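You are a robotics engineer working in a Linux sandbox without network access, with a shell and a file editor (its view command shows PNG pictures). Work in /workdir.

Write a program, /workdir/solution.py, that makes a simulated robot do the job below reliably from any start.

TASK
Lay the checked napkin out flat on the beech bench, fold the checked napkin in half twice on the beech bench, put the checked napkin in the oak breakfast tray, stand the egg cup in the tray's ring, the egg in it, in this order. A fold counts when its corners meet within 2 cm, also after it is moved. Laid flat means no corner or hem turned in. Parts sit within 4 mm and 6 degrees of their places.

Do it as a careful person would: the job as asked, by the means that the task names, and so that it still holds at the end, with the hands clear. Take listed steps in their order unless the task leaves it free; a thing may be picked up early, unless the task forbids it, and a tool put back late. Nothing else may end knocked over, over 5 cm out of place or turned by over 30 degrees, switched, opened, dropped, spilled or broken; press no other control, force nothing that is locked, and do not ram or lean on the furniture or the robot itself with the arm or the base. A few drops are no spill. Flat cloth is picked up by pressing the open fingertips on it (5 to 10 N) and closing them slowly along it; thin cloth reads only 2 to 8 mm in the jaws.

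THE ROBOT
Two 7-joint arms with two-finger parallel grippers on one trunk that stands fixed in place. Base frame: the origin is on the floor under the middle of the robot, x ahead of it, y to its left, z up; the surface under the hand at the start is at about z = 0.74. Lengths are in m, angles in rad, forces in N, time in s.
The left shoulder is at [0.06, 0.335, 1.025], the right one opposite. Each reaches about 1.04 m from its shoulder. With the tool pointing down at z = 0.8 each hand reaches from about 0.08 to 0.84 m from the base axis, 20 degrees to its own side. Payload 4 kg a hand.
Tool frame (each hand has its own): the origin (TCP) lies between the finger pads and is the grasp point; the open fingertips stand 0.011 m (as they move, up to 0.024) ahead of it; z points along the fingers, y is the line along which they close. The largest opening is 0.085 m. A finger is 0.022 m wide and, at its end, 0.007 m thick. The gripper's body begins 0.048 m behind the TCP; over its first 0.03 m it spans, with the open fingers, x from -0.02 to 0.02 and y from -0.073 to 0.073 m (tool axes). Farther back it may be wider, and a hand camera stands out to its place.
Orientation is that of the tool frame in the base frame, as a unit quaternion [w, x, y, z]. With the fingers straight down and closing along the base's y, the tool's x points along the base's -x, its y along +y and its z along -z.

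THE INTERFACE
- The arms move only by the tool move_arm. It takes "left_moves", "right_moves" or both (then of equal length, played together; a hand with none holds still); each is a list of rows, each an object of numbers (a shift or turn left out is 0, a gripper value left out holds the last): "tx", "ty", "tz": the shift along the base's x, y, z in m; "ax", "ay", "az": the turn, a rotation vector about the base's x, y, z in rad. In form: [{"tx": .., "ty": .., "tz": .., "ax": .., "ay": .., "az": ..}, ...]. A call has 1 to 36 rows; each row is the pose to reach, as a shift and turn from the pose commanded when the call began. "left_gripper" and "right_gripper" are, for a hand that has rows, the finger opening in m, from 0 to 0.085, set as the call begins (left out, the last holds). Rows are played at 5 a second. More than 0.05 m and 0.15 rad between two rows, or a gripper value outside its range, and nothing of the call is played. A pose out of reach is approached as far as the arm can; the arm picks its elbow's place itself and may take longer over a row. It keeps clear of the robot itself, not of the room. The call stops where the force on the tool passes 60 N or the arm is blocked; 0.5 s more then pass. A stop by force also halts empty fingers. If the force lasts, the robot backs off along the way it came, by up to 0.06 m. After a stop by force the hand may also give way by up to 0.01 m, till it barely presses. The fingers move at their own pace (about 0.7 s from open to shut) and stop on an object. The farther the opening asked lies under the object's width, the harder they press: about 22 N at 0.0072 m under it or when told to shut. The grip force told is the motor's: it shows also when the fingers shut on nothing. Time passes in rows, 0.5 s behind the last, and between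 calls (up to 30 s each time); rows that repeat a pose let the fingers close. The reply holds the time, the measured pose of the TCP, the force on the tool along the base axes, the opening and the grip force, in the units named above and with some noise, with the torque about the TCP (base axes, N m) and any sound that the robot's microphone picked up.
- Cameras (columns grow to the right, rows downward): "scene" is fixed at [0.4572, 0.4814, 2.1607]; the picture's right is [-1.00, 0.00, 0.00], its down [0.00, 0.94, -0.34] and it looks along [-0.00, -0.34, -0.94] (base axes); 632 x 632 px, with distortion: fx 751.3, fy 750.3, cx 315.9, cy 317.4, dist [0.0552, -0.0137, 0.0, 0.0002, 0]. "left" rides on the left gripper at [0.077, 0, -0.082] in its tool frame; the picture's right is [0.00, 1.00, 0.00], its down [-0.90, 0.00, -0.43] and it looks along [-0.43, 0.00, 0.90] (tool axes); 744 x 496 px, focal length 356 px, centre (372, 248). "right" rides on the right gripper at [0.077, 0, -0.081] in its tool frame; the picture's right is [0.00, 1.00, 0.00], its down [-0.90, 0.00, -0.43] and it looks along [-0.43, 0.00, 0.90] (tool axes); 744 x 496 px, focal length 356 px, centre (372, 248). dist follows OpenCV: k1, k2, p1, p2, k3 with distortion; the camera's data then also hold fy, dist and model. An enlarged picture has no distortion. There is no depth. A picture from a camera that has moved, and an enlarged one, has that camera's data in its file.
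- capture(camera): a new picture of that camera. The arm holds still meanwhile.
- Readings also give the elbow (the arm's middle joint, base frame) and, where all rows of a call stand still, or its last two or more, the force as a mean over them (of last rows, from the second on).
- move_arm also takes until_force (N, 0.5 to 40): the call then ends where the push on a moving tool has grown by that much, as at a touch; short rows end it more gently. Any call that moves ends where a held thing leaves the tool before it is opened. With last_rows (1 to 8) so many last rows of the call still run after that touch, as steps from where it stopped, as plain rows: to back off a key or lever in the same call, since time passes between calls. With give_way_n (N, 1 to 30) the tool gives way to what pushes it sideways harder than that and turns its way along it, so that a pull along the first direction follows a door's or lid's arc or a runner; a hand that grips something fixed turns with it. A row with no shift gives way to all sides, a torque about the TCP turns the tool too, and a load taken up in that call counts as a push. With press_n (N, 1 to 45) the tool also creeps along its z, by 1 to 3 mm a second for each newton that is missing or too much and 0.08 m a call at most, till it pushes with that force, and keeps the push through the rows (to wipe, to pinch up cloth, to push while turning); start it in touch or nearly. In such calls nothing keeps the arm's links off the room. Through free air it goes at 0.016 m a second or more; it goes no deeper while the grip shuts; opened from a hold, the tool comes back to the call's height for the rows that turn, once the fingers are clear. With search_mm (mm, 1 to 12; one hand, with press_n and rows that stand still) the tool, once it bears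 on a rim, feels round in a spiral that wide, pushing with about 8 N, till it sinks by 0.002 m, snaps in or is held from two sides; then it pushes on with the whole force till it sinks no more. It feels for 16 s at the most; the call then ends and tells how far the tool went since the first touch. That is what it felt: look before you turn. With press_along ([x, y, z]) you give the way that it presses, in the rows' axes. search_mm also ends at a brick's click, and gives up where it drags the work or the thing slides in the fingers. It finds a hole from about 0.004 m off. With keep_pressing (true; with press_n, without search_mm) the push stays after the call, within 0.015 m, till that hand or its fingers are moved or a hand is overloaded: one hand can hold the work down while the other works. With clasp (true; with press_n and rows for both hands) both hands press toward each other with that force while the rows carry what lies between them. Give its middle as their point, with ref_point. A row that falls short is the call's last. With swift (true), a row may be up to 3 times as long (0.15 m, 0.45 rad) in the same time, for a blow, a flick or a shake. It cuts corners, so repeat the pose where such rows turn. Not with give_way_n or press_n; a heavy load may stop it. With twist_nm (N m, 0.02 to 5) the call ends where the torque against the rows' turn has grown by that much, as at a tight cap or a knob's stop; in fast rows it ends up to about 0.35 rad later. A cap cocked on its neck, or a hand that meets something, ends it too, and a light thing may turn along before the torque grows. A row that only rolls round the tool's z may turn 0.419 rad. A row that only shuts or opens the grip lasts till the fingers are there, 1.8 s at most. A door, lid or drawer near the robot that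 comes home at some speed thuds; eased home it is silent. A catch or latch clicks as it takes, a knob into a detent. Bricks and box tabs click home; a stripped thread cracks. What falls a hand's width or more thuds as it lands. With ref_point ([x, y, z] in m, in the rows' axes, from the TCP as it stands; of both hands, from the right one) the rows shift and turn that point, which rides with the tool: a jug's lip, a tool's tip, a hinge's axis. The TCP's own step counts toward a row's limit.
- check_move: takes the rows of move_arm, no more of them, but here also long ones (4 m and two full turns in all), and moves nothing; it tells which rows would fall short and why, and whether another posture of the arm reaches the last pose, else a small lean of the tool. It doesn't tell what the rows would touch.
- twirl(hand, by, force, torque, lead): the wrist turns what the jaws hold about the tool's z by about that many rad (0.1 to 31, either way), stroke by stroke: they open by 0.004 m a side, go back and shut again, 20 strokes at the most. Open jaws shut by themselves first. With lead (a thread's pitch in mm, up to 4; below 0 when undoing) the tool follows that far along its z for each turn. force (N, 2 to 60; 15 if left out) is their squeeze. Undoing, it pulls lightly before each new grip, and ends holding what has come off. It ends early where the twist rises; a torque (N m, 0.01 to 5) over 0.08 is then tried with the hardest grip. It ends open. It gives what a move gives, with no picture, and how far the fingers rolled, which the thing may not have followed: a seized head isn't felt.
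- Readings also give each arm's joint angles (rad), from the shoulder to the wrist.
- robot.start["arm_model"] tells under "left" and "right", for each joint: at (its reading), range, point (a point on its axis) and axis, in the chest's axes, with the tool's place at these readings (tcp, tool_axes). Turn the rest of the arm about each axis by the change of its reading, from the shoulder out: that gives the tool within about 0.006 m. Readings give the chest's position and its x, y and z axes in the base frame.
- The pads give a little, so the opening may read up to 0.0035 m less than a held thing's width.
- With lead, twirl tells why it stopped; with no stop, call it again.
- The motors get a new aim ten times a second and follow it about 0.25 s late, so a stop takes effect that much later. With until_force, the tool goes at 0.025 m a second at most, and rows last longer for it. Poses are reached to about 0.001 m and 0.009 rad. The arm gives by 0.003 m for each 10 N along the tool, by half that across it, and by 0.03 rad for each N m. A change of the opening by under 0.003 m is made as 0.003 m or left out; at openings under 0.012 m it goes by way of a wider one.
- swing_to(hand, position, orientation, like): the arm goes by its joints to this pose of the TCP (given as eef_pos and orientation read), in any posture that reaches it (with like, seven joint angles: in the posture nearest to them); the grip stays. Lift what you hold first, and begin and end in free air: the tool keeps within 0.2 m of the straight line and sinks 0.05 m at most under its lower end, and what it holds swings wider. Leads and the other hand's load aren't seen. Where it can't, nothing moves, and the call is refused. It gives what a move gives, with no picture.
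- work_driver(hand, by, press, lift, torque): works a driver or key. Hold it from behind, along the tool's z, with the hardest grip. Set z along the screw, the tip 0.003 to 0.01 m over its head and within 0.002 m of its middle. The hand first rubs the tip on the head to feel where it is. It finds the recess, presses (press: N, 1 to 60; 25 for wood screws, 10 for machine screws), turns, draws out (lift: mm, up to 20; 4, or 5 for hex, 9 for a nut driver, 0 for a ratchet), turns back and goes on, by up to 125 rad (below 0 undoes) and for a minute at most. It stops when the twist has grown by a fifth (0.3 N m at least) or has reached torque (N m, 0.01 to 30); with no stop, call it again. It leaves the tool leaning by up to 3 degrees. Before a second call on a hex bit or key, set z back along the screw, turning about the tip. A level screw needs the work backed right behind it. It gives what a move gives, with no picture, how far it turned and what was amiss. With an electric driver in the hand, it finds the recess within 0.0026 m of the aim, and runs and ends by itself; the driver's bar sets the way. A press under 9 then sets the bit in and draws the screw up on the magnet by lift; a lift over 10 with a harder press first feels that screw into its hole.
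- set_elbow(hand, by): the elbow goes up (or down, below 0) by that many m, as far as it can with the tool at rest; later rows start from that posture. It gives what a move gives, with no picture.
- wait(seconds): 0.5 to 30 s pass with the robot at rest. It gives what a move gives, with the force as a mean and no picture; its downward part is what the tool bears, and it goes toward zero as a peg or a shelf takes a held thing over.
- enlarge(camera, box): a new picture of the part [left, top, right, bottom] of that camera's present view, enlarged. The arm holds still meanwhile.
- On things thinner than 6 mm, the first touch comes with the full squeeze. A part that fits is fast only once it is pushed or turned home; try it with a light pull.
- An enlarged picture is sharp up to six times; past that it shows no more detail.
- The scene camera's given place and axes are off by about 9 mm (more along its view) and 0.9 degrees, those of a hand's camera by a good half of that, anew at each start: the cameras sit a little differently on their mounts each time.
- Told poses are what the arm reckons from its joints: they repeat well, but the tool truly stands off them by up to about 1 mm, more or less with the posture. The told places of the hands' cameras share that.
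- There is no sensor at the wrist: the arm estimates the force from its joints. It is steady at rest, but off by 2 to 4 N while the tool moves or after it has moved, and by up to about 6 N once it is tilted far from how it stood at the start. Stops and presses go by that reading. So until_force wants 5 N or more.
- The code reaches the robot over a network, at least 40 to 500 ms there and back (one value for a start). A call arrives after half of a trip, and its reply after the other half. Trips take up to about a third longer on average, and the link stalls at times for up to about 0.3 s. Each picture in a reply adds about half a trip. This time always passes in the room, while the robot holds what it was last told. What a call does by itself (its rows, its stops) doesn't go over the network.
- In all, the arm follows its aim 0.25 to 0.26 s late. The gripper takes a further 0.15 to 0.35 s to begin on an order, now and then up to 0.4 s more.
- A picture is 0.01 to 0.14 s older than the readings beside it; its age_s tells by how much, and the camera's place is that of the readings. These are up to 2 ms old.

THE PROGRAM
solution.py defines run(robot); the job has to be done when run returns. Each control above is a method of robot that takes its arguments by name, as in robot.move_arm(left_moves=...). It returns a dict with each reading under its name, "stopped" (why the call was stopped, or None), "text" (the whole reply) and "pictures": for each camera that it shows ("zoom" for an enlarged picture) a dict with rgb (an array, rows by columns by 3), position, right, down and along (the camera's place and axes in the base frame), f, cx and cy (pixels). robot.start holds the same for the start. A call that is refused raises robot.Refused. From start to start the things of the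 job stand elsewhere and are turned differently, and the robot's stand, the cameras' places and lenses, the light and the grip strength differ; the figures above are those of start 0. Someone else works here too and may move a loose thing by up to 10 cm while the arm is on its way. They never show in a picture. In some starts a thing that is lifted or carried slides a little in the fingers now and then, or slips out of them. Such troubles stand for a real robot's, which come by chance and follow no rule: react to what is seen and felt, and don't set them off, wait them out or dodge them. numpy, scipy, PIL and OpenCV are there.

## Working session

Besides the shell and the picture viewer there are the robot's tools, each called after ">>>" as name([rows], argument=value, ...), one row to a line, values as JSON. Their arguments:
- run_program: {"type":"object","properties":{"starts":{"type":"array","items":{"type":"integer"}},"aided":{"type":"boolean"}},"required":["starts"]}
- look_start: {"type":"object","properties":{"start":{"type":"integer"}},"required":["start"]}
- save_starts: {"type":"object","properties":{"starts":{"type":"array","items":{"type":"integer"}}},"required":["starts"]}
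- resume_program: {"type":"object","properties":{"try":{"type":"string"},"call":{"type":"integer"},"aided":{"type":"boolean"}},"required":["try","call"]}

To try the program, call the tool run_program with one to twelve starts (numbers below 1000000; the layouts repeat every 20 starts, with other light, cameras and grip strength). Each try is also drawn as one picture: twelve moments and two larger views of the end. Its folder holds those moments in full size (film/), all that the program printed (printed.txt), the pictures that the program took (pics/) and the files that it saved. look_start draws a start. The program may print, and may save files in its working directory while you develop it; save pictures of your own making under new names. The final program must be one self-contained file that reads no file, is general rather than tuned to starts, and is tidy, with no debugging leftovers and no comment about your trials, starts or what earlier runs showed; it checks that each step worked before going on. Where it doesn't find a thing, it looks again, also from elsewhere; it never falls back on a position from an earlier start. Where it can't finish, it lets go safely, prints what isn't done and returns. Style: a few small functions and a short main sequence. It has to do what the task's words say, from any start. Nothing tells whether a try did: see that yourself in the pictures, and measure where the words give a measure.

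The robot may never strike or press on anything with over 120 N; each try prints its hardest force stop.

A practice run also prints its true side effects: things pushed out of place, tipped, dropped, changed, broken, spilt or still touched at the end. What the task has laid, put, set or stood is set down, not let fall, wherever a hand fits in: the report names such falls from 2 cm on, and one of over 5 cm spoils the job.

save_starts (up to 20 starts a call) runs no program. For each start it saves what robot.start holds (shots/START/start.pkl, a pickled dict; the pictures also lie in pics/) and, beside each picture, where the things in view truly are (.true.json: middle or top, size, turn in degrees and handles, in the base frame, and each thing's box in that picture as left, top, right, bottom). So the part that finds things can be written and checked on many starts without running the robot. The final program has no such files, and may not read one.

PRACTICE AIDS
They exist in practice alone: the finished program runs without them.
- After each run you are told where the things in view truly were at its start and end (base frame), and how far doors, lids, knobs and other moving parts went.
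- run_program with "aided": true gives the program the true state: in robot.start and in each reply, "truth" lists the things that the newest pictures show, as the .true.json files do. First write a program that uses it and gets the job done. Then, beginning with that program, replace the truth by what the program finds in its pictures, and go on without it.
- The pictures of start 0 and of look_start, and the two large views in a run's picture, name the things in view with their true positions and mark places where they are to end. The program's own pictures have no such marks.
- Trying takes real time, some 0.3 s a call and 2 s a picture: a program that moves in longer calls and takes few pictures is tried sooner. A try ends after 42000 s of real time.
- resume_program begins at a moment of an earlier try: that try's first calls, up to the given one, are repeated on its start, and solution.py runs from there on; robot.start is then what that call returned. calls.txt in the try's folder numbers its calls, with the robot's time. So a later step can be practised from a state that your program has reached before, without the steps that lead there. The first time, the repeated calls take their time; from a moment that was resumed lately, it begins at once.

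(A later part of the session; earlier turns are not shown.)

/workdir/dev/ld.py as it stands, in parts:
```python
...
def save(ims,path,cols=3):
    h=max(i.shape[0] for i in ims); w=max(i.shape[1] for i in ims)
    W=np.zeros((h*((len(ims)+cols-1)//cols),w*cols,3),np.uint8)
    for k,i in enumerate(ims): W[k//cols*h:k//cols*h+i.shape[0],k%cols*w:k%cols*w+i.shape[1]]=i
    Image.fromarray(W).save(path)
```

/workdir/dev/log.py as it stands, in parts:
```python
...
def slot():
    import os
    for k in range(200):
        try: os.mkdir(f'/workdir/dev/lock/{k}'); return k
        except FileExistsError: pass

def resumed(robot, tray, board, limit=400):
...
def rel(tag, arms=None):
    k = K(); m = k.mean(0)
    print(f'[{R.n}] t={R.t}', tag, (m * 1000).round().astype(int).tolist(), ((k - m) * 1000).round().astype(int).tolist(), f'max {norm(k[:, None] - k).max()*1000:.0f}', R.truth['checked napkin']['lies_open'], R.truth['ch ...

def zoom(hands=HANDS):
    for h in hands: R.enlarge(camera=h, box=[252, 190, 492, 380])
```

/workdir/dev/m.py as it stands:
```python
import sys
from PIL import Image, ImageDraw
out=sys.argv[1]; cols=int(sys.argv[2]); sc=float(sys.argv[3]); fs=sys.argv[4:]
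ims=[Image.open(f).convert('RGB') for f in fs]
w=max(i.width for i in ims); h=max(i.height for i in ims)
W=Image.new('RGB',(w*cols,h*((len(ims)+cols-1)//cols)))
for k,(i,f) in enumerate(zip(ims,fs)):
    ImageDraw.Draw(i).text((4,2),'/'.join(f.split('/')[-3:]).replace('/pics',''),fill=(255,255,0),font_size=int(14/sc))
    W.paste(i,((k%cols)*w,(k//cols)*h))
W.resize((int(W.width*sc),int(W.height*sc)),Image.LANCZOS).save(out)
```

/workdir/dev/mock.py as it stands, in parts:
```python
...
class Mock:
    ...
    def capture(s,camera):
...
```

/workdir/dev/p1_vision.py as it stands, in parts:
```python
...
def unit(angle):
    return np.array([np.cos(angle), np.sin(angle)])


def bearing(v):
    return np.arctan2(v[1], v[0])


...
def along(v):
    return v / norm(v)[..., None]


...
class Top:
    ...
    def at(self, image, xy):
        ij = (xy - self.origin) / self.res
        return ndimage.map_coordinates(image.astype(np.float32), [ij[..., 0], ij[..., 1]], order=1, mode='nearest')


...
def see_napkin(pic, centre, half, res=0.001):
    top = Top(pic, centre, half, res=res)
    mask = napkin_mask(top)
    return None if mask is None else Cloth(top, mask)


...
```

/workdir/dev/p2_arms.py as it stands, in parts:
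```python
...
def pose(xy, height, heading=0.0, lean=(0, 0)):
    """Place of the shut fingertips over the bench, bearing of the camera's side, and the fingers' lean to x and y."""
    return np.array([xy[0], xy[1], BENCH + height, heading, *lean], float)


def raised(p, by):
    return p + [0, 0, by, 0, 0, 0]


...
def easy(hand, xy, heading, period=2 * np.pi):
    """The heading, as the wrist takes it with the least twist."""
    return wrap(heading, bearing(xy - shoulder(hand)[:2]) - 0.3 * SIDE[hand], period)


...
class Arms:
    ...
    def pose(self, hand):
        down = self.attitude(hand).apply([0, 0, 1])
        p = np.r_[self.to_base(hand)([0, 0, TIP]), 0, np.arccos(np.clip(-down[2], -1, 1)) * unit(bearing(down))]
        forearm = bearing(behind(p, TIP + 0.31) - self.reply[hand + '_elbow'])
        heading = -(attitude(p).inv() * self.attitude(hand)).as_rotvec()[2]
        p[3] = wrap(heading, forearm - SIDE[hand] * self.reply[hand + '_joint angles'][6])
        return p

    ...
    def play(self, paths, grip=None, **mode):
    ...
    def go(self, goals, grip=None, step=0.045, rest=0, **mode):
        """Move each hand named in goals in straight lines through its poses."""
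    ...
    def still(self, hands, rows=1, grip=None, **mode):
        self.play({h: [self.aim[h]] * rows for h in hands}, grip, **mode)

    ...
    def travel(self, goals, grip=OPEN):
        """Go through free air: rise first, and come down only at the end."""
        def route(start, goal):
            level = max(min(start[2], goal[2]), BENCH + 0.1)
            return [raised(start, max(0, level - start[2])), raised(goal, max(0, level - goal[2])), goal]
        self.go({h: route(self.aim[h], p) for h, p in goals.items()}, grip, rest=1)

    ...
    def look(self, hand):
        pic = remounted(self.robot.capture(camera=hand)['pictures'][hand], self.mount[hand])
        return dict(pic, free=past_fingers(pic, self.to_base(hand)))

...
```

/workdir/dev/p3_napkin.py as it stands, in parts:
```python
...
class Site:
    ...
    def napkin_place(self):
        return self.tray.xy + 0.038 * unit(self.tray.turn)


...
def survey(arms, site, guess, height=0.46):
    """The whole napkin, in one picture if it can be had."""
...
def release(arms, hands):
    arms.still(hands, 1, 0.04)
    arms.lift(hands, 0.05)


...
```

>>> resume_program(try="027_start14", call=68, aided=true)

```text
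start 14: the program ran to its end; ended at 180 s after 30 calls; force stops 0; side effects: none; picture: runs/030_start14/film.png
truly, at the start (base frame, m): checked napkin middle [0.579, -0.349, 0.758], its own corners [[0.608, -0.276, 0.745], [0.68, -0.346, 0.743], [0.608, -0.473, 0.741], [0.411, -0.302, 0.741]], 30% lying open; beech bench top [0.585, 0.19, 0.74], turned -90.0 degrees; oak breakfast tray top [0.443, 0.37, 0.746], turned -90.0 degrees; egg cup middle [0.299, -0.333, 0.771], turned -8.0 degrees; boiled egg middle [0.312, -0.244, 0.777], turned -8.0 degrees; oak breakfast tray middle [0.405, 0.37, 0.751], turned -90.0 degrees; egg board middle [0.305, -0.288, 0.752], turned -8.0 degrees
truly, at the end (base frame, m): checked napkin middle [0.469, 0.119, 0.752], its own corners [[0.369, 0.016, 0.75], [0.353, 0.088, 0.744], [0.452, 0.109, 0.742], [0.434, 0.021, 0.745]], 29% lying open; beech bench top [0.585, 0.19, 0.74], turned -90.0 degrees; oak breakfast tray top [0.443, 0.37, 0.746], turned -90.0 degrees; egg cup middle [0.299, -0.333, 0.771], turned -8.0 degrees; boiled egg middle [0.312, -0.244, 0.777], turned -8.0 degrees; oak breakfast tray middle [0.405, 0.37, 0.751], turned -90.0 degrees; egg board middle [0.305, -0.288, 0.752], turned -8.0 degrees
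2 {'left': (array([0.5479604 , 0.03407258]), array([-0.99994949,  0.01005032])), 'right': (array([0.36144264, 0.0362432 ]), array([0.99995833, 0.00912865]))}
press [[0, 0], [0, 0], [0, 0], [0, 0]] [(0.043, 0.7647, 7.4, [-0.03, -0.22]), (0.0427, 0.7654, 8.5, [-0.04, 0.56])]
0.03 [[0, 0], [0, 0], [0, 0], [0, 0]] [(0.0308, 0.7657, 6.5, [0.17, -0.23]), (0.0308, 0.7661, 8.6, [-0.03, 0.5])]
0.018 [[0, 2], [0, -2], [-1, -1], [0, 2]] [(0.0185, 0.7655, 7.5, [0.06, 0.07]), (0.0185, 0.7661, 7.2, [0.13, 0.2])]
0.008 [[-1, 6], [-1, -6], [-2, -5], [-1, 7]] [(0.0088, 0.7649, 8.0, [0.26, -0.2]), (0.008, 0.7657, 5.9, [0.2, 0.28])]
0.0 [[-2, 7], [-1, -8], [-2, -7], [-1, 9]] [(0.0032, 0.7646, 6.7, [0.45, 0.25]), (0.0021, 0.7655, 7.5, [0.17, 0.23])]
up [[-1, 10], [0, -11], [-1, -7], [0, 7]] [(0.0028, 0.7907, -0.8, [0.13, 0.0]), (0.0021, 0.7919, -0.2, [0.15, 0.3])]
[30] t=179.9 survey [[369, 16, 750], [353, 88, 744], [452, 109, 742], [434, 21, 745]] sides [65, 74, 101, 90] max 125 0.29 0.793
   seen whole=True area=0.284 tips=[([344, 225], 0.53), ([366, 18], 0.89), ([549, 43], 0.63), ([522, 235], 0.1)] sides=[208, 185, 194, 178] hems=[0.27, -0.13, 0.23, 0.34]
[30] t=179.9 fold 2 [402, 58, 745] [[-33, -42, 5], [-49, 30, -1], [50, 50, -3], [32, -37, 0]] max 125 0.29 0.793
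```

>>> resume_program(try="027_start14", call=53, aided=true)

```text
start 14: the program ran to its end; ended at 187 s after 40 calls; force stops 0; side effects: none; picture: runs/031_start14/film.png
truly, at the start (base frame, m): checked napkin middle [0.579, -0.349, 0.758], its own corners [[0.608, -0.276, 0.745], [0.68, -0.346, 0.743], [0.608, -0.473, 0.741], [0.411, -0.302, 0.741]], 30% lying open; beech bench top [0.585, 0.19, 0.74], turned -90.0 degrees; oak breakfast tray top [0.443, 0.37, 0.746], turned -90.0 degrees; egg cup middle [0.299, -0.333, 0.771], turned -8.0 degrees; boiled egg middle [0.312, -0.244, 0.777], turned -8.0 degrees; oak breakfast tray middle [0.405, 0.37, 0.751], turned -90.0 degrees; egg board middle [0.305, -0.288, 0.752], turned -8.0 degrees
truly, at the end (base frame, m): checked napkin middle [0.44, 0.114, 0.743], its own corners [[0.365, 0.018, 0.753], [0.339, 0.046, 0.746], [0.338, 0.033, 0.745], [0.378, 0.005, 0.742]], 28% lying open; beech bench top [0.585, 0.19, 0.74], turned -90.0 degrees; oak breakfast tray top [0.443, 0.37, 0.746], turned -90.0 degrees; egg cup middle [0.299, -0.333, 0.771], turned -8.0 degrees; boiled egg middle [0.312, -0.244, 0.777], turned -8.0 degrees; oak breakfast tray middle [0.405, 0.37, 0.751], turned -90.0 degrees; egg board middle [0.305, -0.288, 0.752], turned -8.0 degrees
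[4] t=116.6 > fold_once [[285, -164, 748], [287, 203, 741], [655, 209, 741], [656, -165, 747]] sides [371, 367, 368, 374] max 525 0.99 0.749
[19] t=150.4 survey [[362, -154, 748], [375, 215, 742], [368, 223, 741], [364, -155, 741]] sides [7, 369, 11, 378] max 378 0.5 0.755
   seen whole=True area=0.484 tips=[([357, 226], 0.08), ([359, -155], 0.92), ([549, -155], 0.54), ([545, 221], 0.25)] sides=[381, 190, 375, 188] hems=[-0.14, 0.97, 0.36, 0.16]
[19] t=150.4 fold 1 [367, 32, 743] [[-5, -186, 5], [8, 183, -1], [1, 191, -2], [-3, -187, -2]] max 378 0.5 0.755 
3 {'left': (array([0.54721789, 0.03304986]), array([-0.99994171, -0.01079691])), 'right': (array([0.36047303, 0.03593604]), array([0.99998038, 0.00626415]))}
0.037 [[-2, 11], [-3, -8], [-2, -8], [-1, 10]] [(0.0364, 0.7649, 11.4, [-0.16, -0.14]), (0.0381, 0.7652, 10.4, [0.15, 0.29])]
0.018 [[-1, 20], [-4, -20], [-4, -20], [-1, 19]] [(0.0175, 0.7662, 8.0, [-0.05, -0.14]), (0.0171, 0.7668, 8.7, [0.18, 0.22])]
0.0 [[1, 29], [-16, -32], [-16, -31], [1, 25]] [(0.0032, 0.7661, 8.0, [-0.31, -0.06]), (0.0035, 0.7664, 10.0, [0.24, 0.26])]
up [[10, 24], [-20, -38], [-20, -37], [11, 20]] [(0.0028, 0.791, -1.0, [-0.09, -0.11]), (0.0032, 0.7924, -0.7, [0.21, 0.21])]
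[40] t=187.1 survey [[365, 18, 753], [339, 46, 746], [338, 33, 745], [378, 5, 742]] sides [21, 39, 13, 49] max 57 0.28 0.757
   seen whole=True area=0.274 tips=[([371, 218], 0.27), ([336, 40], 0.06), ([553, 32], 0.1), ([529, 213], 0.6)] sides=[182, 217, 183, 158] hems=[-0.75, -0.61, 0.22, -0.23]
[40] t=187.1 fold 2 [355, 26, 746] [[10, -8, 6], [-16, 20, -1], [-17, 8, -2], [23, -20, -5]] max 57 0.28 0.757
```

```bash
cd /workdir; python3 dev/m.py /tmp/a.png 6 0.42 $(ls runs/030_start14/pics/*zoom*.png | awk 'NR%2==1') $(ls runs/030_start14/pics/*zoom*.png | awk 'NR%2==0') $(ls runs/031_start14/pics/*zoom*.png | awk 'NR%2==1') $(ls runs/031_start14/pics/*left.png | tail -2)  $(ls runs/031_start14/pics/*zoom*.png | awk 'NR%2==0') $(ls runs/030_start14/pics/*left.png | tail -1); for r in 030 031; do grep -A1 -E 'drape' runs/${r}_start14/log.txt | cut -c1-260 | tail -6; done
```

```text
[25] drape>go t=169.2 real=209 {'left_moves': 11, 'right_moves': 11}  l [0.5069, -0.0788, 0.9695] F[1.3, 0.2, 0.1] o0.0028 g20.4 q7 0.539 | r [0.3748, -0.0789, 0.9696] F[1.4, -1.7, -0.9] o0.0021 g17.4 q7 0.195
      NAPKIN [[365, -123, 800], [370, -54, 813], [459, 5, 741], [440, -120, 741]] 0.18 0.961
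[26] drape>go t=172.7 real=249 {'left_moves': 14, 'right_moves': 14}  l [0.5076, 0.2, 0.7691] F[0.1, -1.5, 2.5] o0.0032 g21.2 q7 0.876 | r [0.3744, 0.1999, 0.7681] F[4.6, -2.0, 0.6] o0.0021 g16.9 q7 0.187
      NAPKIN [[368, 16, 748], [351, 87, 744], [450, 106, 741], [434, 22, 748]] 0.28 0.794
[27] drape>release>still t=174.1 real=263 {'left_moves': 1, 'right_moves': 1, 'left_gripper': 0.04, 'right_gripper': 0.04}  l [0.5073, 0.1998, 0.7682] F[0.9, -1.0, 0.0] o0.0399 g0.0 q7 0.876 | r [0.3741, 0.1997, 0.7682] F[3.9, -1.8, 1.5] o0.0399 g0.0 q7 0.187
      NAPKIN [[369, 16, 750], [353, 88, 744], [453, 109, 742], [434, 21, 745]] 0.29 0.793
[35] drape>go t=174.5 real=490 {'left_moves': 11, 'right_moves': 11}  l [0.5257, -0.0797, 0.9699] F[-0.1, -1.5, -0.5] o0.0028 g7.0 q7 -0.925 | r [0.3555, -0.0783, 0.9695] F[1.3, -1.0, 0.1] o0.0032 g10.5 q7 1.548
      NAPKIN [[362, -102, 775], [343, -83, 796], [334, -85, 786], [374, -97, 762]] 0.06 0.963
[36] drape>go t=178.2 real=537 {'left_moves': 15, 'right_moves': 15}  l [0.5261, 0.2004, 0.7681] F[0.1, -0.7, 1.3] o0.0032 g8.6 q7 -0.403 | r [0.3567, 0.1997, 0.7683] F[2.8, -2.5, 0.5] o0.0032 g10.0 q7 1.731
      NAPKIN [[365, 18, 751], [339, 46, 746], [338, 33, 746], [378, 5, 743]] 0.27 0.763
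[37] drape>release>still t=179.6 real=553 {'left_moves': 1, 'right_moves': 1, 'left_gripper': 0.04, 'right_gripper': 0.04}  l [0.5258, 0.2005, 0.7686] F[-0.2, -1.9, 2.4] o0.0409 g0.1 q7 -0.403 | r [0.3566, 0.1994, 0.7701] F[3.0, -2.3, 2.7] o0.0403 g0.0 q7 1.73
      NAPKIN [[365, 18, 753], [339, 46, 746], [338, 33, 745], [378, 5, 742]] 0.28 0.757
```

View /tmp/a.png

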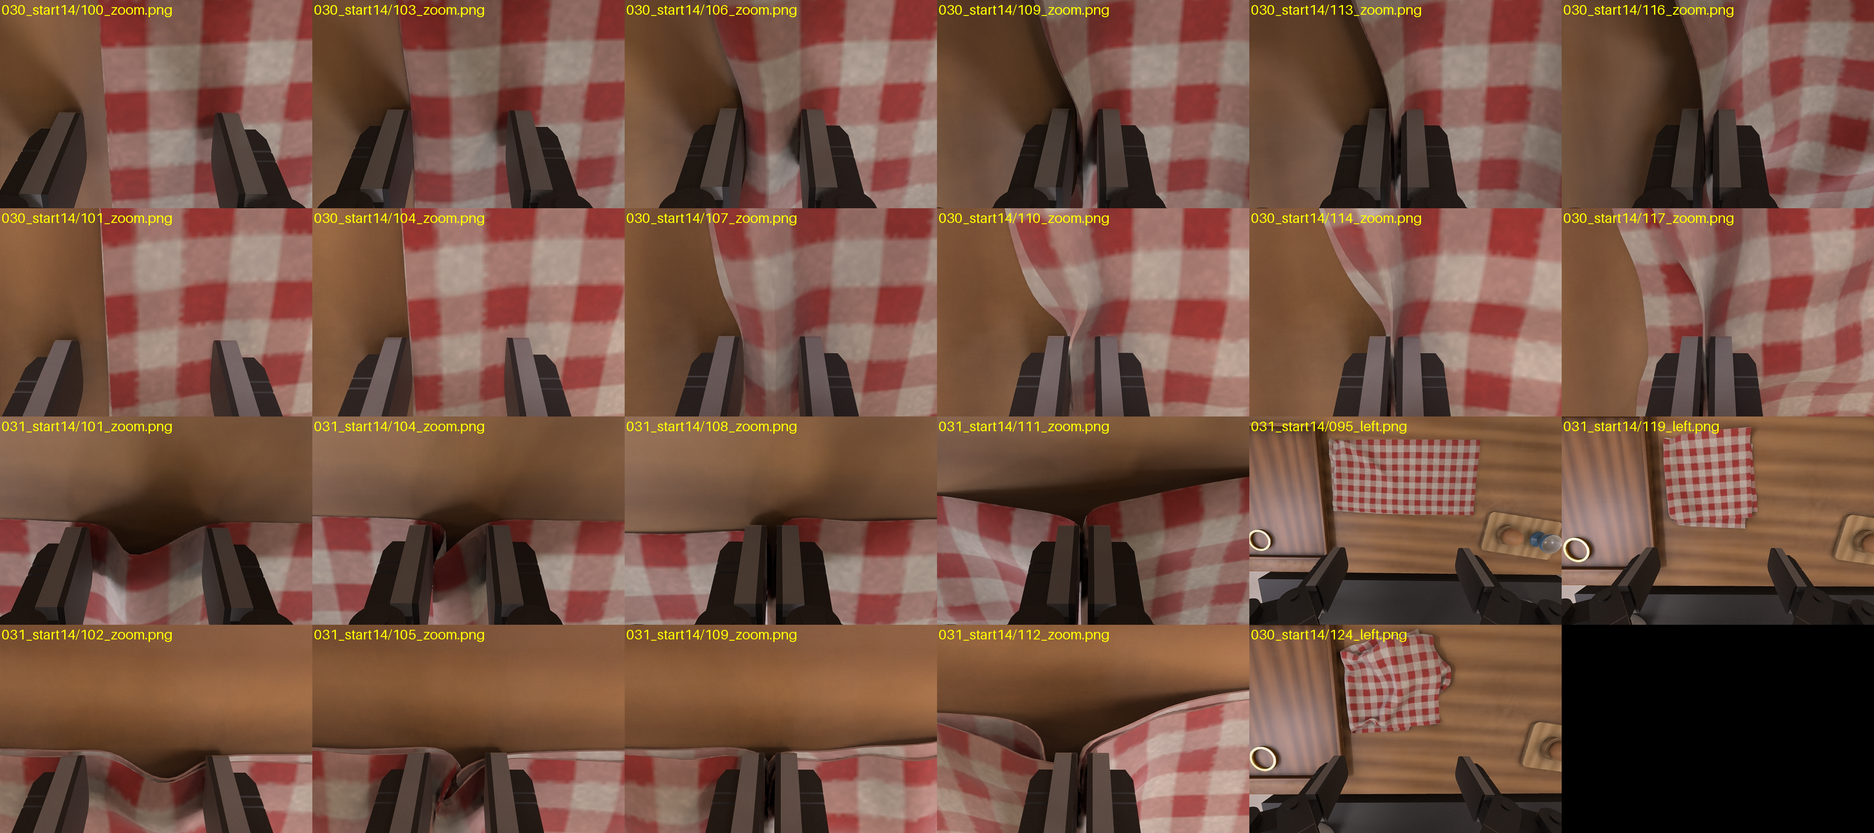

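```bash
cd /workdir; python3 dev/m.py /tmp/a.png 3 0.8 runs/029_start14/pics/{102,105,104}_zoom.png runs/031_start14/pics/{102,105,112}_zoom.png
```

```text
(no output)
```

View /tmp/a.png

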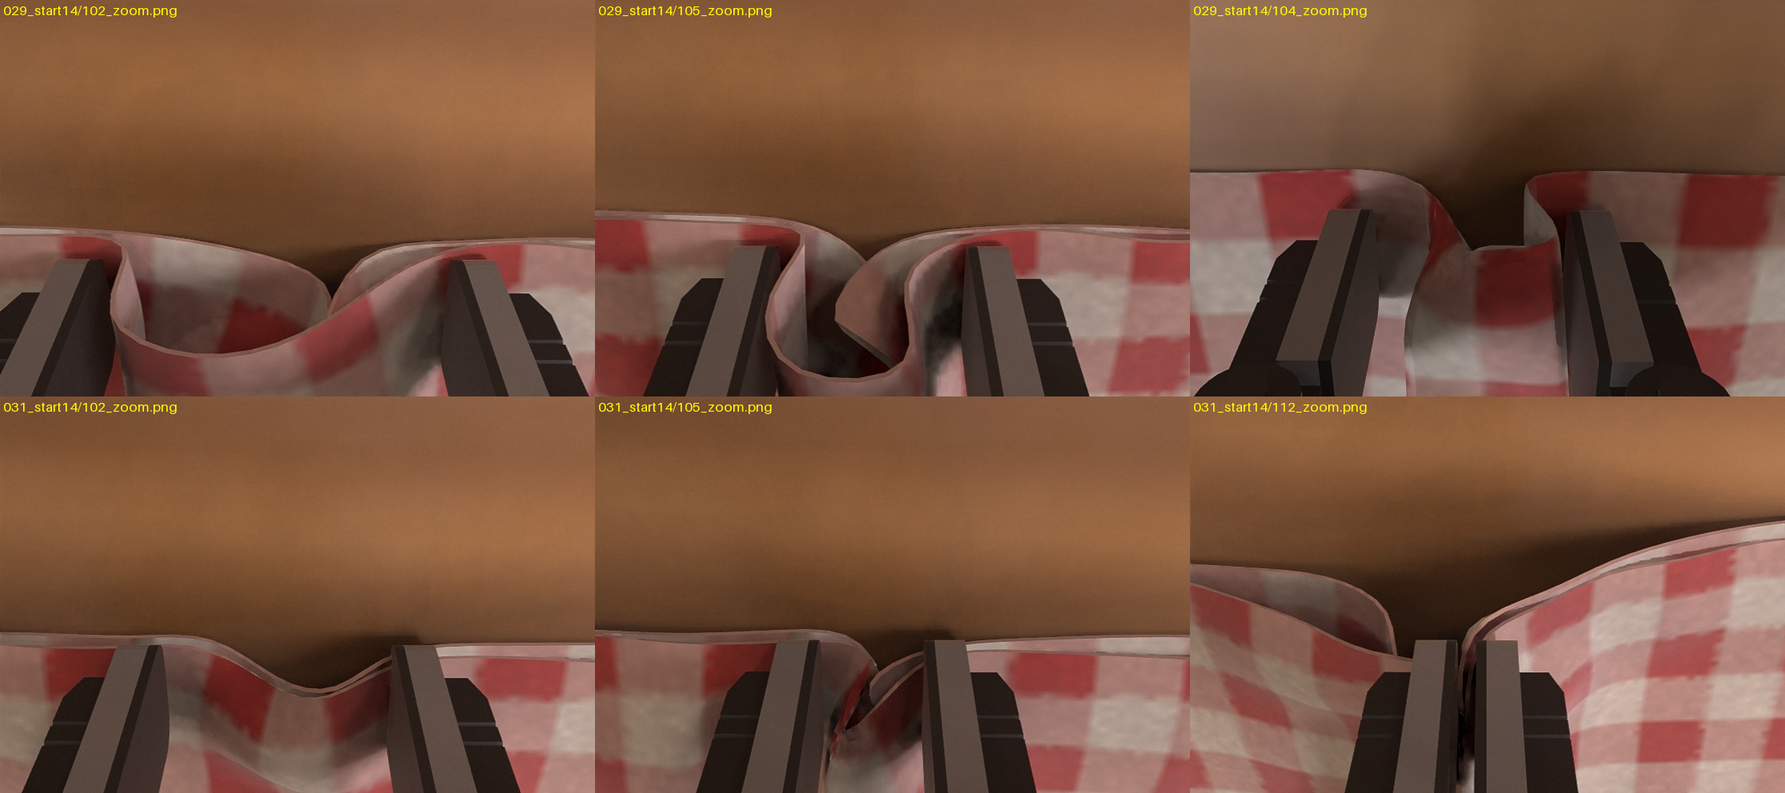

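```bash
cd /workdir; for r in $(ls runs | grep -E '^0(0[5-9]|1[0-5])'); do echo == $r $(tail -c 3000 runs/$r/solution.py | grep -c . ); grep -E '^(flat|held|fold1|fold2|down|spread|lower|stretched)' runs/$r/printed.txt | cut -c1-150 | head -12; done; sed -n 1,200p dev/e7.py | head -70
```

```text
== 005_start0 52
== 005_start14 52
== 005_start17 52
== 005_start4 52
== 005_start7 52
== 005_start9 52
== 006_start0 49
flat [[339, 167, 753], [693, 161, 744], [676, -186, 741], [310, -185, 746]] 0.95 0.756
held [[352, 171, 755], [636, -6, 743], [377, -201, 781], [327, -197, 745]] 0.59 0.788
fold1 [[352, 171, 755], [636, -5, 743], [356, -206, 753], [327, -197, 745]] 0.59 0.763
== 006_start1 49
flat [[332, 259, 753], [685, 245, 742], [576, -47, 741], [325, -96, 746]] 0.81 0.773
== 006_start14 49
flat [[338, 213, 742], [694, 214, 744], [678, -161, 741], [315, -133, 745]] 0.96 0.754
== 006_start17 49
flat [[565, -134, 741], [643, 58, 751], [494, -48, 741], [331, -93, 753]] 0.38 0.787
== 006_start19 49
flat [[332, 309, 741], [693, 289, 741], [606, -32, 742], [324, -55, 746]] 0.86 0.768
== 006_start2 49
flat [[432, 121, 743], [684, 203, 762], [615, -54, 741], [329, -85, 741]] 0.77 0.768
== 006_start3 49
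flat [[330, 217, 744], [694, 198, 742], [634, -162, 741], [318, -142, 746]] 0.88 0.774
== 006_start9 49
flat [[326, 105, 741], [694, 102, 743], [606, -214, 741], [320, -243, 741]] 0.87 0.764
== 007_start0 50
flat [[339, 167, 753], [693, 161, 744], [676, -186, 741], [310, -185, 746]] 0.95 0.756
== 008_start0 50
== 009_start0 50
flat [[339, 167, 753], [693, 161, 744], [676, -186, 741], [310, -185, 746]] 0.95 0.756
fold1 [[359, 173, 741], [352, 158, 761], [328, -201, 765], [313, -194, 741]] 0.48 0.765
fold2 [[362, 158, 741], [333, 147, 752], [358, 183, 741], [488, 26, 746]] 0.28 0.773
== 010_start0 54
flat [[339, 167, 753], [693, 161, 744], [676, -186, 741], [310, -185, 746]] 0.95 0.756
fold1 [[342, 177, 749], [380, 165, 750], [371, -206, 746], [316, -193, 745]] 0.48 0.756
fold2 [[347, 168, 747], [385, 153, 743], [389, 143, 756], [330, 118, 746]] 0.23 0.763
== 011_start0 50
flat [[339, 167, 753], [693, 161, 744], [676, -186, 741], [310, -185, 746]] 0.95 0.756
down [[436, 147, 754], [452, 166, 741], [415, -209, 748], [414, -187, 746]] 0.47 0.764
fold1 [[471, 161, 755], [467, 170, 741], [415, -202, 748], [418, -182, 747]] 0.5 0.758
down [[421, -70, 741], [480, -50, 741], [471, -119, 745], [433, -100, 741]] 0.23 0.8
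fold2 [[416, -40, 741], [480, -32, 741], [463, -106, 747], [424, -67, 741]] 0.27 0.788
== 012_start14 57
flat [[338, 213, 742], [694, 214, 744], [678, -161, 741], [315, -133, 745]] 0.96 0.754
fold1 [[276, 222, 741], [327, 199, 758], [294, -138, 754], [265, -142, 741]] 0.51 0.759
== 013_start14 52
flat [[338, 213, 742], [694, 214, 744], [678, -161, 741], [315, -133, 745]] 0.96 0.754
lower [[529, 200, 899], [341, 217, 741], [340, -138, 741], [514, -144, 879]] 0.54 0.915
fold1 [[386, 221, 742], [335, 225, 741], [350, -139, 741], [384, -118, 741]] 0.48 0.77
lower [[412, -2, 891], [512, 48, 759], [499, 212, 741], [342, 157, 749]] 0.33 0.926
fold2 [[463, 157, 743], [523, 60, 742], [504, 240, 741], [330, 126, 748]] 0.31 0.776
== 014_start14 49
flat [[338, 213, 742], [694, 214, 744], [678, -161, 741], [315, -133, 745]] 0.96 0.754
down [[534, 199, 742], [537, 217, 744], [536, -161, 741], [510, -171, 741]] 0.49 0.765
fold1 [[534, 199, 742], [537, 217, 744], [539, -158, 741], [513, -169, 741]] 0.52 0.759
down [[507, 110, 741], [485, 109, 742], [534, 120, 741], [547, 101, 741]] 0.25 0.767
fold2 [[505, 108, 741], [484, 107, 743], [533, 117, 741], [546, 98, 741]] 0.27 0.766
down [[514, 460, 747], [516, 453, 747], [519, 477, 747], [552, 420, 747]] 0.26 0.774
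== 015_start14 44
flat [[338, 213, 742], [694, 214, 744], [678, -161, 741], [315, -133, 745]] 0.96 0.754
down [[321, 199, 742], [316, 213, 741], [324, -164, 741], [338, -171, 741]] 0.5 0.761
fold1 [[321, 199, 742], [317, 212, 741], [323, -164, 741], [338, -171, 741]] 0.5 0.754
down [[363, -33, 743], [339, -25, 742], [343, -31, 741], [351, -28, 741]] 0.25 0.772
fold2 [[363, -34, 743], [339, -25, 742], [343, -31, 741], [351, -28, 741]] 0.26 0.764
def grab(b, S, op, tag):
    pinch(b, S, op, press=9)
    up(b, list(S), 0.03, grip=0.0, step=0.015)
    for h in S: b.cap(h)
    print({h: b.last[h + '_opening'] for h in S}, end=' '); show(b, tag)

def pair(c, z, span, turn, heads, leans):
    e = unit(np.pi / 2 + turn)
    return {h: P(np.array(c) + SIDE[h] * e * span / 2, z, heads[h] + turn, Rot.from_euler('z', turn).apply([*leans[h], 0])[:2]) for h in HANDS}

def drape(b, xn, x, y, span, heads, roll, z0):
    def at(x, z, p): return pair((x, y), z, span, 0, heads, {h: (-p, roll[h]) for h in HANDS})
    b.go(**via(at(xn + 0.1, 0.97, 0.3), at(xn - 0.035, 0.97, 0.45), at(xn - 0.035, 0.86, 0.45)), step=0.035, hold=2, grip=0.0, tag='over')
    b.cap('left'); show(b, 'hang')
    b.go(**via(at(xn + 0.04, 0.80, 0.45), at(xn + 0.2, 0.79, 0.45), at(x - 0.01, 0.785, 0.4), at(x, z0, 0.4)), step=0.025, tag='lay')
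    b.cap('left'); show(b, 'down')
    b.still(HANDS, 1, grip=0.04)
    up(b, HANDS, 0.05, step=0.025)

def run(robot):
    b = Bot(robot)
    K = corners(b, 'right'); show(b, 'flat'); xn = 0.19
    e = nrm((K[1] - K[2])[:2]); n = perp(e)
    S = {'left': P(K[1, :2] + 0.19 * n - 0.016 * e, 0, ang(e)), 'right': P(K[2, :2] + 0.19 * n + 0.016 * e, 0, ang(-e))}
    grab(b, S, 0.05, 'f1')
    span = np.linalg.norm(b.pos('left') - b.pos('right'))
    up(b, HANDS, 0.15)
    drape(b, xn, 0.50, 0.03, span, {'left': np.pi / 2, 'right': -np.pi / 2}, {'left': 0, 'right': 0}, 0.769)
    b.go(left=P((0.45, 0.45), 1.05, 0.0), right=P((0.5, 0.03), 1.02, 0), grip=0.085)
    b.cap('right'); show(b, 'fold1')
    K = corners(b); l, r = K[:2, :2].mean(0), K[2:, :2].mean(0); u = nrm(l - r); v = -perp(u); a = ang(v); m = (l + r) / 2
    S = {'right': P(m + 0.024 * v, 0, a, 0.2 * v), 'left': P(m + 0.168 * v, 0, a, -0.1 * v)}
    b.go(right=P(S['right'], 0.9, S['right'][3], S['right'][4:]))
    b.go(left=P(S['left'], 0.9, S['left'][3], S['left'][4:]))
    grab(b, S, 0.055, 'f2')
    span = np.linalg.norm(b.pos('left') - b.pos('right')); c = (b.pos('left') + b.pos('right'))[:2] / 2
    heads = {'left': np.pi / 2, 'right': np.pi / 2}; roll = {'left': -0.1, 'right': 0.2}; leans = {h: (0, roll[h]) for h in HANDS}
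    b.go(**via(*[pair(c, 0.96, span, t, heads, leans) for t in np.linspace(a - np.pi / 2, 0, 5)]), step=0.035)
    drape(b, xn, xn + 0.335, 0.07, span, heads, roll, 0.772)
    b.go(right=P((0.4, -0.2), 1.0, 1.0), grip=0.085)
    b.go(left=P((0.47, 0.07), 0.95, 0.0), grip=0.085)
    pic = b.cap('left'); show(b, 'fold2')
    c = np.array([xn + 0.26, 0.07]); u = np.array([0, 1.0]); v = np.array([1.0, 0])
    top = Top(pic, c, 0.25); o = outline(top, napkin_mask(top)); c = (o.max(0) + o.min(0)) / 2; near = o[abs((o - c) @ v) < 0.02]; c = c + u * ((near - c) @ u).max(); print('edge', c)
    S = {'left': P(c - 0.022 * u, 0, np.pi / 2)}
    grab(b, S, 0.05, 'carry')
    p = b.cmd['left'].copy(); g = np.array([0.45, 0.37])
    b.go(left=[P(p[:2] + 0.01 * u, 0.85, p[3]), P(g + [0, -0.06], 0.85, p[3])], step=0.02)
    b.cap('scene'); show(b, 'over')
    b.go(left=[P(g + [0, 0.05], 0.83, p[3]), P(g + [0, 0.095], 0.80, p[3]), P(g + [0, 0.085], 0.777, p[3])], step=0.02)
    b.cap('left'); show(b, 'in')
    release(b, ['left'], 0.05)
    b.go(left=P(g + [0.04, 0], 0.98, 0.0), grip=0.085)
    b.cap('left'); show(b, 'tray')
```

```bash
cd /workdir; python3 - <<'E'
from PIL import Image, ImageEnhance
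a=Image.open('runs/029_start14/pics/102_zoom.png'); b=Image.open('runs/029_start14/pics/105_zoom.png'); print(a.size)
W=Image.new('RGB',(1800,1300))
W.paste(ImageEnhance.Brightness(a.crop((100,270,620,496)).resize((1560,678),Image.LANCZOS)).enhance(1.7),(0,0))
W.paste(ImageEnhance.Brightness(b.crop((180,260,500,496)).resize((843,622),Image.LANCZOS)).enhance(1.7),(0,678))
c=Image.open('runs/031_start14/pics/112_zoom.png'); W.paste(ImageEnhance.Brightness(c.crop((0,190,330,400)).resize((950,605),Image.LANCZOS)).enhance(1.7),(850,678))
W.save('/tmp/a.png')
E
for r in 014 015; do tail -n 8 runs/${r}_start14/printed.txt | cut -c1-200; done
```

```text
(744, 496)
{'right': 0.0059, 'left': 0.0046} f2 [[535, 166, 743], [535, 183, 746], [539, -140, 741], [513, -153, 741]] 0.44 0.789
hang [[571, 111, 777], [545, 107, 766], [588, 119, 760], [586, 103, 746]] 0.07 0.951
down [[507, 110, 741], [485, 109, 742], [534, 120, 741], [547, 101, 741]] 0.25 0.767
fold2 [[505, 108, 741], [484, 107, 743], [533, 117, 741], [546, 98, 741]] 0.27 0.766
{'right': 0.0073, 'left': 0.0038} regrip [[498, 110, 741], [477, 109, 743], [507, 132, 741], [535, 100, 741]] 0.24 0.793
hang [[567, 456, 783], [558, 446, 769], [564, 481, 799], [562, 429, 750]] 0.07 0.961
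down [[514, 460, 747], [516, 453, 747], [519, 477, 747], [552, 420, 747]] 0.26 0.774
tray [[501, 467, 747], [500, 461, 747], [508, 483, 747], [546, 435, 747]] 0.28 0.776
down [[363, -33, 743], [339, -25, 742], [343, -31, 741], [351, -28, 741]] 0.25 0.772
fold2 [[363, -34, 743], [339, -25, 742], [343, -31, 741], [351, -28, 741]] 0.26 0.764
edge [0.43668196 0.16474734]
pinch 0.05 {'left': (0.0059, 3.3)}
{'left': 0.0021} carry [[361, -9, 744], [337, -17, 742], [343, -30, 741], [351, -26, 741]] 0.24 0.785
over [[404, 179, 743], [377, 161, 742], [444, 23, 742], [446, 29, 741]] 0.27 0.84
in [[419, 302, 749], [393, 281, 749], [470, 168, 742], [472, 169, 741]] 0.28 0.784
tray [[419, 301, 749], [393, 281, 749], [470, 168, 742], [472, 169, 741]] 0.29 0.78
```

View /tmp/a.png

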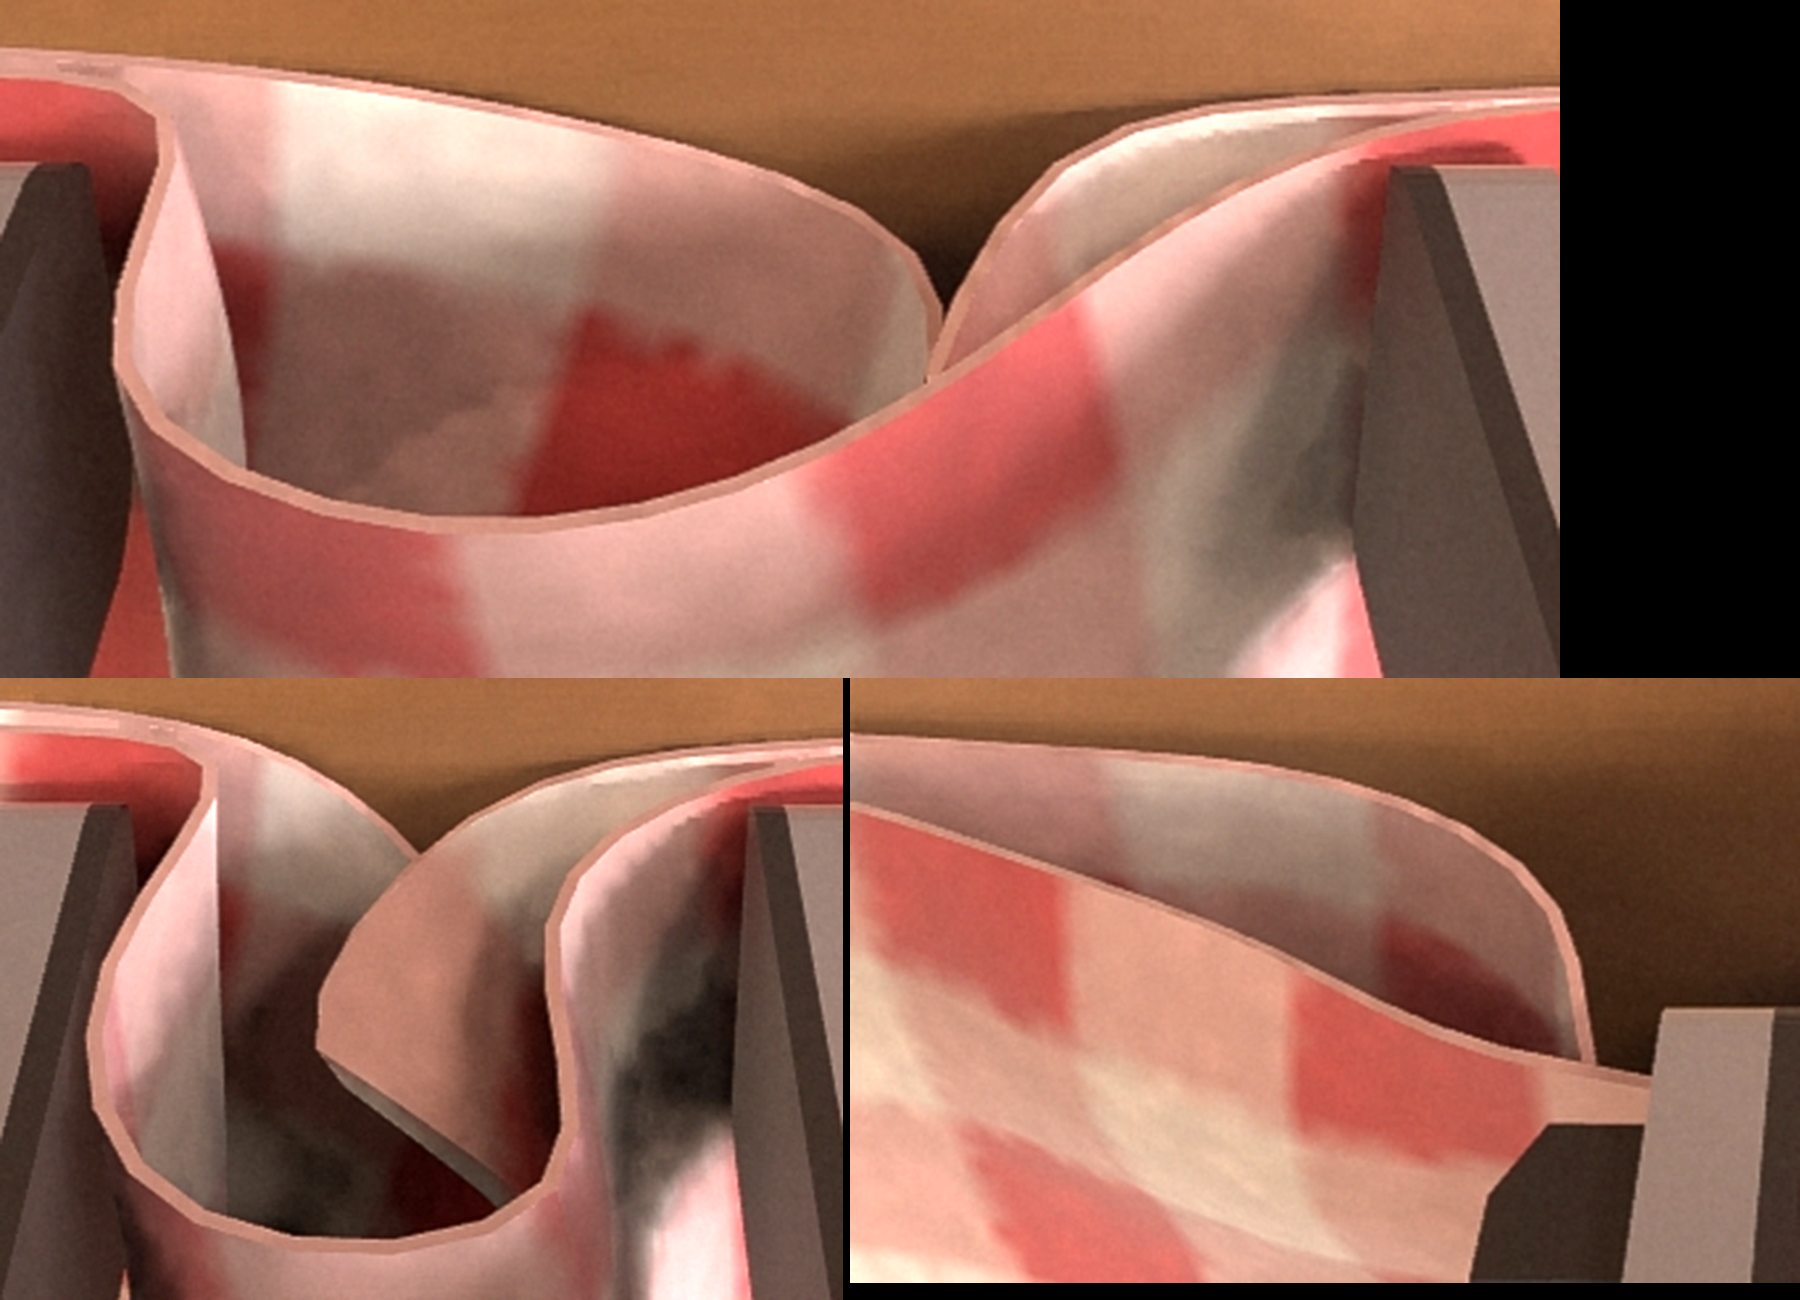

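```bash
cd /workdir; grep -n capture runs/015_start14/calls.txt | tail -8; grep -n -E "fold2|cap" runs/015_start14/log.txt | tail -12 | cut -c1-200; ls runs/015_start14/pics/*.png | tail -9; cat dev/mock.py | head -40
```

```text
64:64 135.3 s capture
67:67 143.8 s capture
69:69 148.3 s capture
74:74 157.6 s capture
81:81 173.1 s capture
83:83 176.2 s capture
85:85 179.2 s capture
90:90 186.1 s capture
12:[12] cap left t=None real=208  
14:[14] cap left t=None real=274  
18:[18] cap right t=None real=304  
27:[27] cap right t=None real=457  
28:[28] cap left t=None real=462  
31:[31] cap left t=None real=567  
33:[33] cap left t=None real=622  
38:[38] cap left t=None real=668  
45:[45] cap left t=None real=816  
47:[47] cap scene t=None real=858  
49:[49] cap left t=None real=897  
54:[54] cap left t=None real=945  
runs/015_start14/pics/084_right.png
runs/015_start14/pics/085_left.png
runs/015_start14/pics/089_left.png
runs/015_start14/pics/091_left.png
runs/015_start14/pics/097_left.png
runs/015_start14/pics/106_left.png
runs/015_start14/pics/108_scene.png
runs/015_start14/pics/110_left.png
runs/015_start14/pics/116_left.png
import sys, pickle, json, numpy as np, cv2, os, time
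from scipy.spatial.transform import Rotation as Rot
sys.path.insert(0,'/workdir'); import solution as S
class Mock:
    class Refused(Exception): pass
    def __init__(s,k):
        s.start=pickle.load(open(f'/workdir/shots/{k}/start.pkl','rb')); s.T={t['name']+('' if 'centre' in t else ' top'):t for t in json.load(open(f'/workdir/shots/{k}/pics/000_scene.true.json'))['things']}
        s.bx,s.by,_=s.T['beech bench top']['top']; s.t=0.0
        s.p={h:np.array(s.start[h+'_eef_pos']) for h in S.HANDS}; s.R={h:Rot.from_quat(np.roll(s.start[h+'_orientation'],-1)) for h in S.HANDS}
        s.g={h:0.085 for h in S.HANDS}; s.held={h:False for h in S.HANDS}
        s.head={h:(-np.pi if s.start[h+'_joint angles'][6]*S.SIDE[h]>0 else np.pi) for h in S.HANDS}
        s.state=0; s.set(np.array([s.bx-0.13,s.by-0.42]),-np.pi/2,[(0,0),(0.12,0),(0.16,0.2),(0,0.15)]); s.n=0
    def set(s,o,a,poly): s.o,s.a,s.poly=np.array(o),a,np.array(poly,float)
    def reply(s):
        r={'time_s':round(s.t,1),'stopped':None,'text':'time_s'}
        for h in S.HANDS:
            z=s.R[h].apply([0,0,1]); w=s.p[h]-0.31*z; el=(w+S.shoulder(h))/2+[0,0,0.2]
            r.update({h+'_eef_pos':s.p[h].round(4).tolist(),h+'_orientation':np.roll(s.R[h].as_quat(),1).tolist(),h+'_elbow':el.tolist(),h+'_opening':0.002 if s.held[h] else s.g[h],h+'_grip_force':0,h+'_contact_force':[0,0,0],
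                      h+'_joint angles':[0,0,-0.5,0,0,0,round(float(S.SIDE[h]*(S.bearing(w-el)-s.head[h])),2)]})
        return r
    def swing_to(s,hand,position,orientation,like):
        s.p[hand]=np.array(position); s.R[hand]=Rot.from_quat(np.roll(orientation,-1)); s.head[hand]=0; s.t+=12; return s.reply()
    def move_arm(s,**k):
        was=dict(s.held)
        for h in S.HANDS:
            if h+'_moves' not in k: continue
            rows=np.array([[0]*6]+[[r[a] for a in ('tx','ty','tz','ax','ay','az')] for r in k[h+'_moves']]); assert len(rows)<=37
            assert np.linalg.norm(np.diff(rows[:,:3],axis=0),axis=1).max()<=0.05,'long row'
            Rs=Rot.from_rotvec(rows[:,3:]); d=(Rs[1:]*Rs[:-1].inv()); assert d.magnitude().max()<=0.15,'long turn'
            if h+'_gripper' in k:
                g=k[h+'_gripper']; s.held[h]=g==0 and (s.held[h] or s.p[h][2]<0.785 and s.g[h]>0); s.g[h]=g
            for row,R in zip(rows,Rs):
                w=s.p[h]+row[:3]-0.31*(R*s.R[h]).apply([0,0,1]); dist=np.linalg.norm(w-S.shoulder(h))
                if not 0.22<dist<0.73: print('!! reach',h,(s.p[h]+row[:3]).round(3),round(dist,3))
            s.p[h]=s.p[h]+rows[-1,:3]; s.R[h]=Rs[-1]*s.R[h]; s.head[h]+=d.as_rotvec()[:,2].sum(); n=len(rows)
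            if 'press_n' in k: s.p[h][2]=0.764
            q7=s.reply()[h+'_joint angles'][6]
            if abs(q7)>2.8: print('!! q7',h,q7)
        s.t+=0.2*n+0.4+(4 if 'press_n' in k and 0 in (k.get('left_gripper'),k.get('right_gripper')) else 0); m=(s.p['left']+s.p['right'])[:2]/2
        if s.state==0 and s.held['right'] and s.p['right'][2]>1.2: s.state=1
```

```bash
cd /workdir; cat > dev/x3.py <<'E'

def closed_corner(cloth):
    box = cv2.boxPoints(cv2.minAreaRect(cloth.edge.astype(np.float32))); c = box.mean(0)
    d = along(box[np.argmax(box.sum(1))] - c)
    return cloth.edge[np.argmax(cloth.edge @ d)], d

def side_view(arms, x=0.45):
    arms.travel({'right': pose((x, -0.2), 0.2, -np.pi / 2, (0, 0.9))})

def snap(tag, arms):
    R.capture(camera='right'); R.capture(camera='left'); rel(tag, arms)

def run(robot):
    arms, site = resumed(robot, (0.403, 0.373, -0.007), (0.309, -0.287, -0.147)); k = slot() - 4
    cloth = see_napkin(arms.look('left'), (0.44, 0.07), 0.2); O, d = closed_corner(cloth); print(k, O, d); rel('before'); h = 'left'
    side_view(arms)
    if k in (0, 2):
        bite, o, tilt = 0.032, 0.042, 0.1
        p = pose(O - (bite - o / 2) * d, 0.003, easy(h, O, bearing(d) + np.pi / 2, np.pi), -tilt * d)
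        arms.travel({h: raised(p, 0.11)}, o); arms.go({h: [raised(p, 0.03), p]}); arms.still([h], 4, press_n=8); zoom([h])
        for o2 in (0.028, 0.014, 0):
            arms.play({h: [arms.aim[h] - np.r_[s * (o - o2) / 2 * d, 0, 0, 0, 0] for s in (0.5, 1)]}, o2, press_n=8); o = o2; zoom([h]); rel(o2, arms)
    if k == 1:
        p = pose(O - 0.014 * d, 0.003, easy(h, O, bearing(d), np.pi)); o = 0.056
        arms.travel({h: raised(p, 0.11)}, o); arms.go({h: [raised(p, 0.03), p]}); arms.still([h], 4, press_n=8); zoom([h])
        for o2 in (0.036, 0.018, 0): arms.still([h], 1, o2, press_n=8); zoom([h]); rel(o2, arms)
    g = arms.aim[h][:2]; at = lambda xy, z, lean=0: pose(xy, z, p[3], lean * d)
    arms.go({h: [at(g, 0.03), at(g - 0.03 * d, 0.11)]}, step=0.025); snap('lift', arms)
    arms.go({h: [at(g - 0.12 * d, 0.22), at(g - 0.2 * d, 0.3)]}, step=0.03, rest=3); snap('hang', arms)
    d = unit(np.pi / 4 + site.tray.turn); end = site.napkin_place() + 0.11 * d
    arms.go({h: [at(end - 0.27 * d, 0.3), at(end - 0.27 * d, 0.26)]}, step=0.03, rest=2); snap('over', arms)
    arms.go({h: [at(end - 0.2 * d, 0.2), at(end - 0.1 * d, 0.12)]}, step=0.025); snap('half', arms)
    arms.go({h: [at(end - 0.01 * d, 0.03), at(end, 0.016)]}, step=0.025); snap('laid', arms)
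    release(arms, [h])
    survey(arms, site, site.napkin_place(), 0.24); rel('tray')
E
ls dev/lock; cat dev/p1_vision.py dev/p2_arms.py dev/p3_napkin.py dev/log.py dev/x3.py > solution.py; python3 -m py_compile solution.py
```

```text
0
1
2
3
```

>>> resume_program(try="015_start14", call=69, aided=true)

```text
start 14: the program crashed; ended at 151 s after 4 calls; force stops 0; side effects: napkin is still touched; picture: runs/032_start14/film.png
truly, at the start (base frame, m): checked napkin middle [0.579, -0.349, 0.758], its own corners [[0.608, -0.276, 0.745], [0.68, -0.346, 0.743], [0.608, -0.473, 0.741], [0.411, -0.302, 0.741]], 30% lying open; beech bench top [0.585, 0.19, 0.74], turned -90.0 degrees; oak breakfast tray top [0.443, 0.37, 0.746], turned -90.0 degrees; egg cup middle [0.299, -0.333, 0.771], turned -8.0 degrees; boiled egg middle [0.312, -0.244, 0.777], turned -8.0 degrees; oak breakfast tray middle [0.405, 0.37, 0.751], turned -90.0 degrees; egg board middle [0.305, -0.288, 0.752], turned -8.0 degrees
truly, at the end (base frame, m): checked napkin middle [0.437, 0.058, 0.744], its own corners [[0.363, -0.033, 0.743], [0.339, -0.025, 0.742], [0.343, -0.031, 0.741], [0.351, -0.028, 0.741]], 25% lying open; beech bench top [0.585, 0.19, 0.74], turned -90.0 degrees; oak breakfast tray top [0.443, 0.37, 0.746], turned -90.0 degrees; egg cup middle [0.299, -0.333, 0.771], turned -8.0 degrees; boiled egg middle [0.312, -0.244, 0.777], turned -8.0 degrees; oak breakfast tray middle [0.405, 0.37, 0.751], turned -90.0 degrees; egg board middle [0.305, -0.288, 0.752], turned -8.0 degrees
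Traceback (most recent call last):
  File "solution.py", line 868, in run
    cloth = see_napkin(arms.look('left'), (0.44, 0.07), 0.2); O, d = closed_corner(cloth); print(k, O, d); rel('before'); h = 'left'
                                                                     ~~~~~~~~~~~~~^^^^^^^
  File "solution.py", line 856, in closed_corner
    box = cv2.boxPoints(cv2.minAreaRect(cloth.edge.astype(np.float32))); c = box.mean(0)
                                        ^^^^^^^^^^
AttributeError: 'NoneType' object has no attribute 'edge'
```

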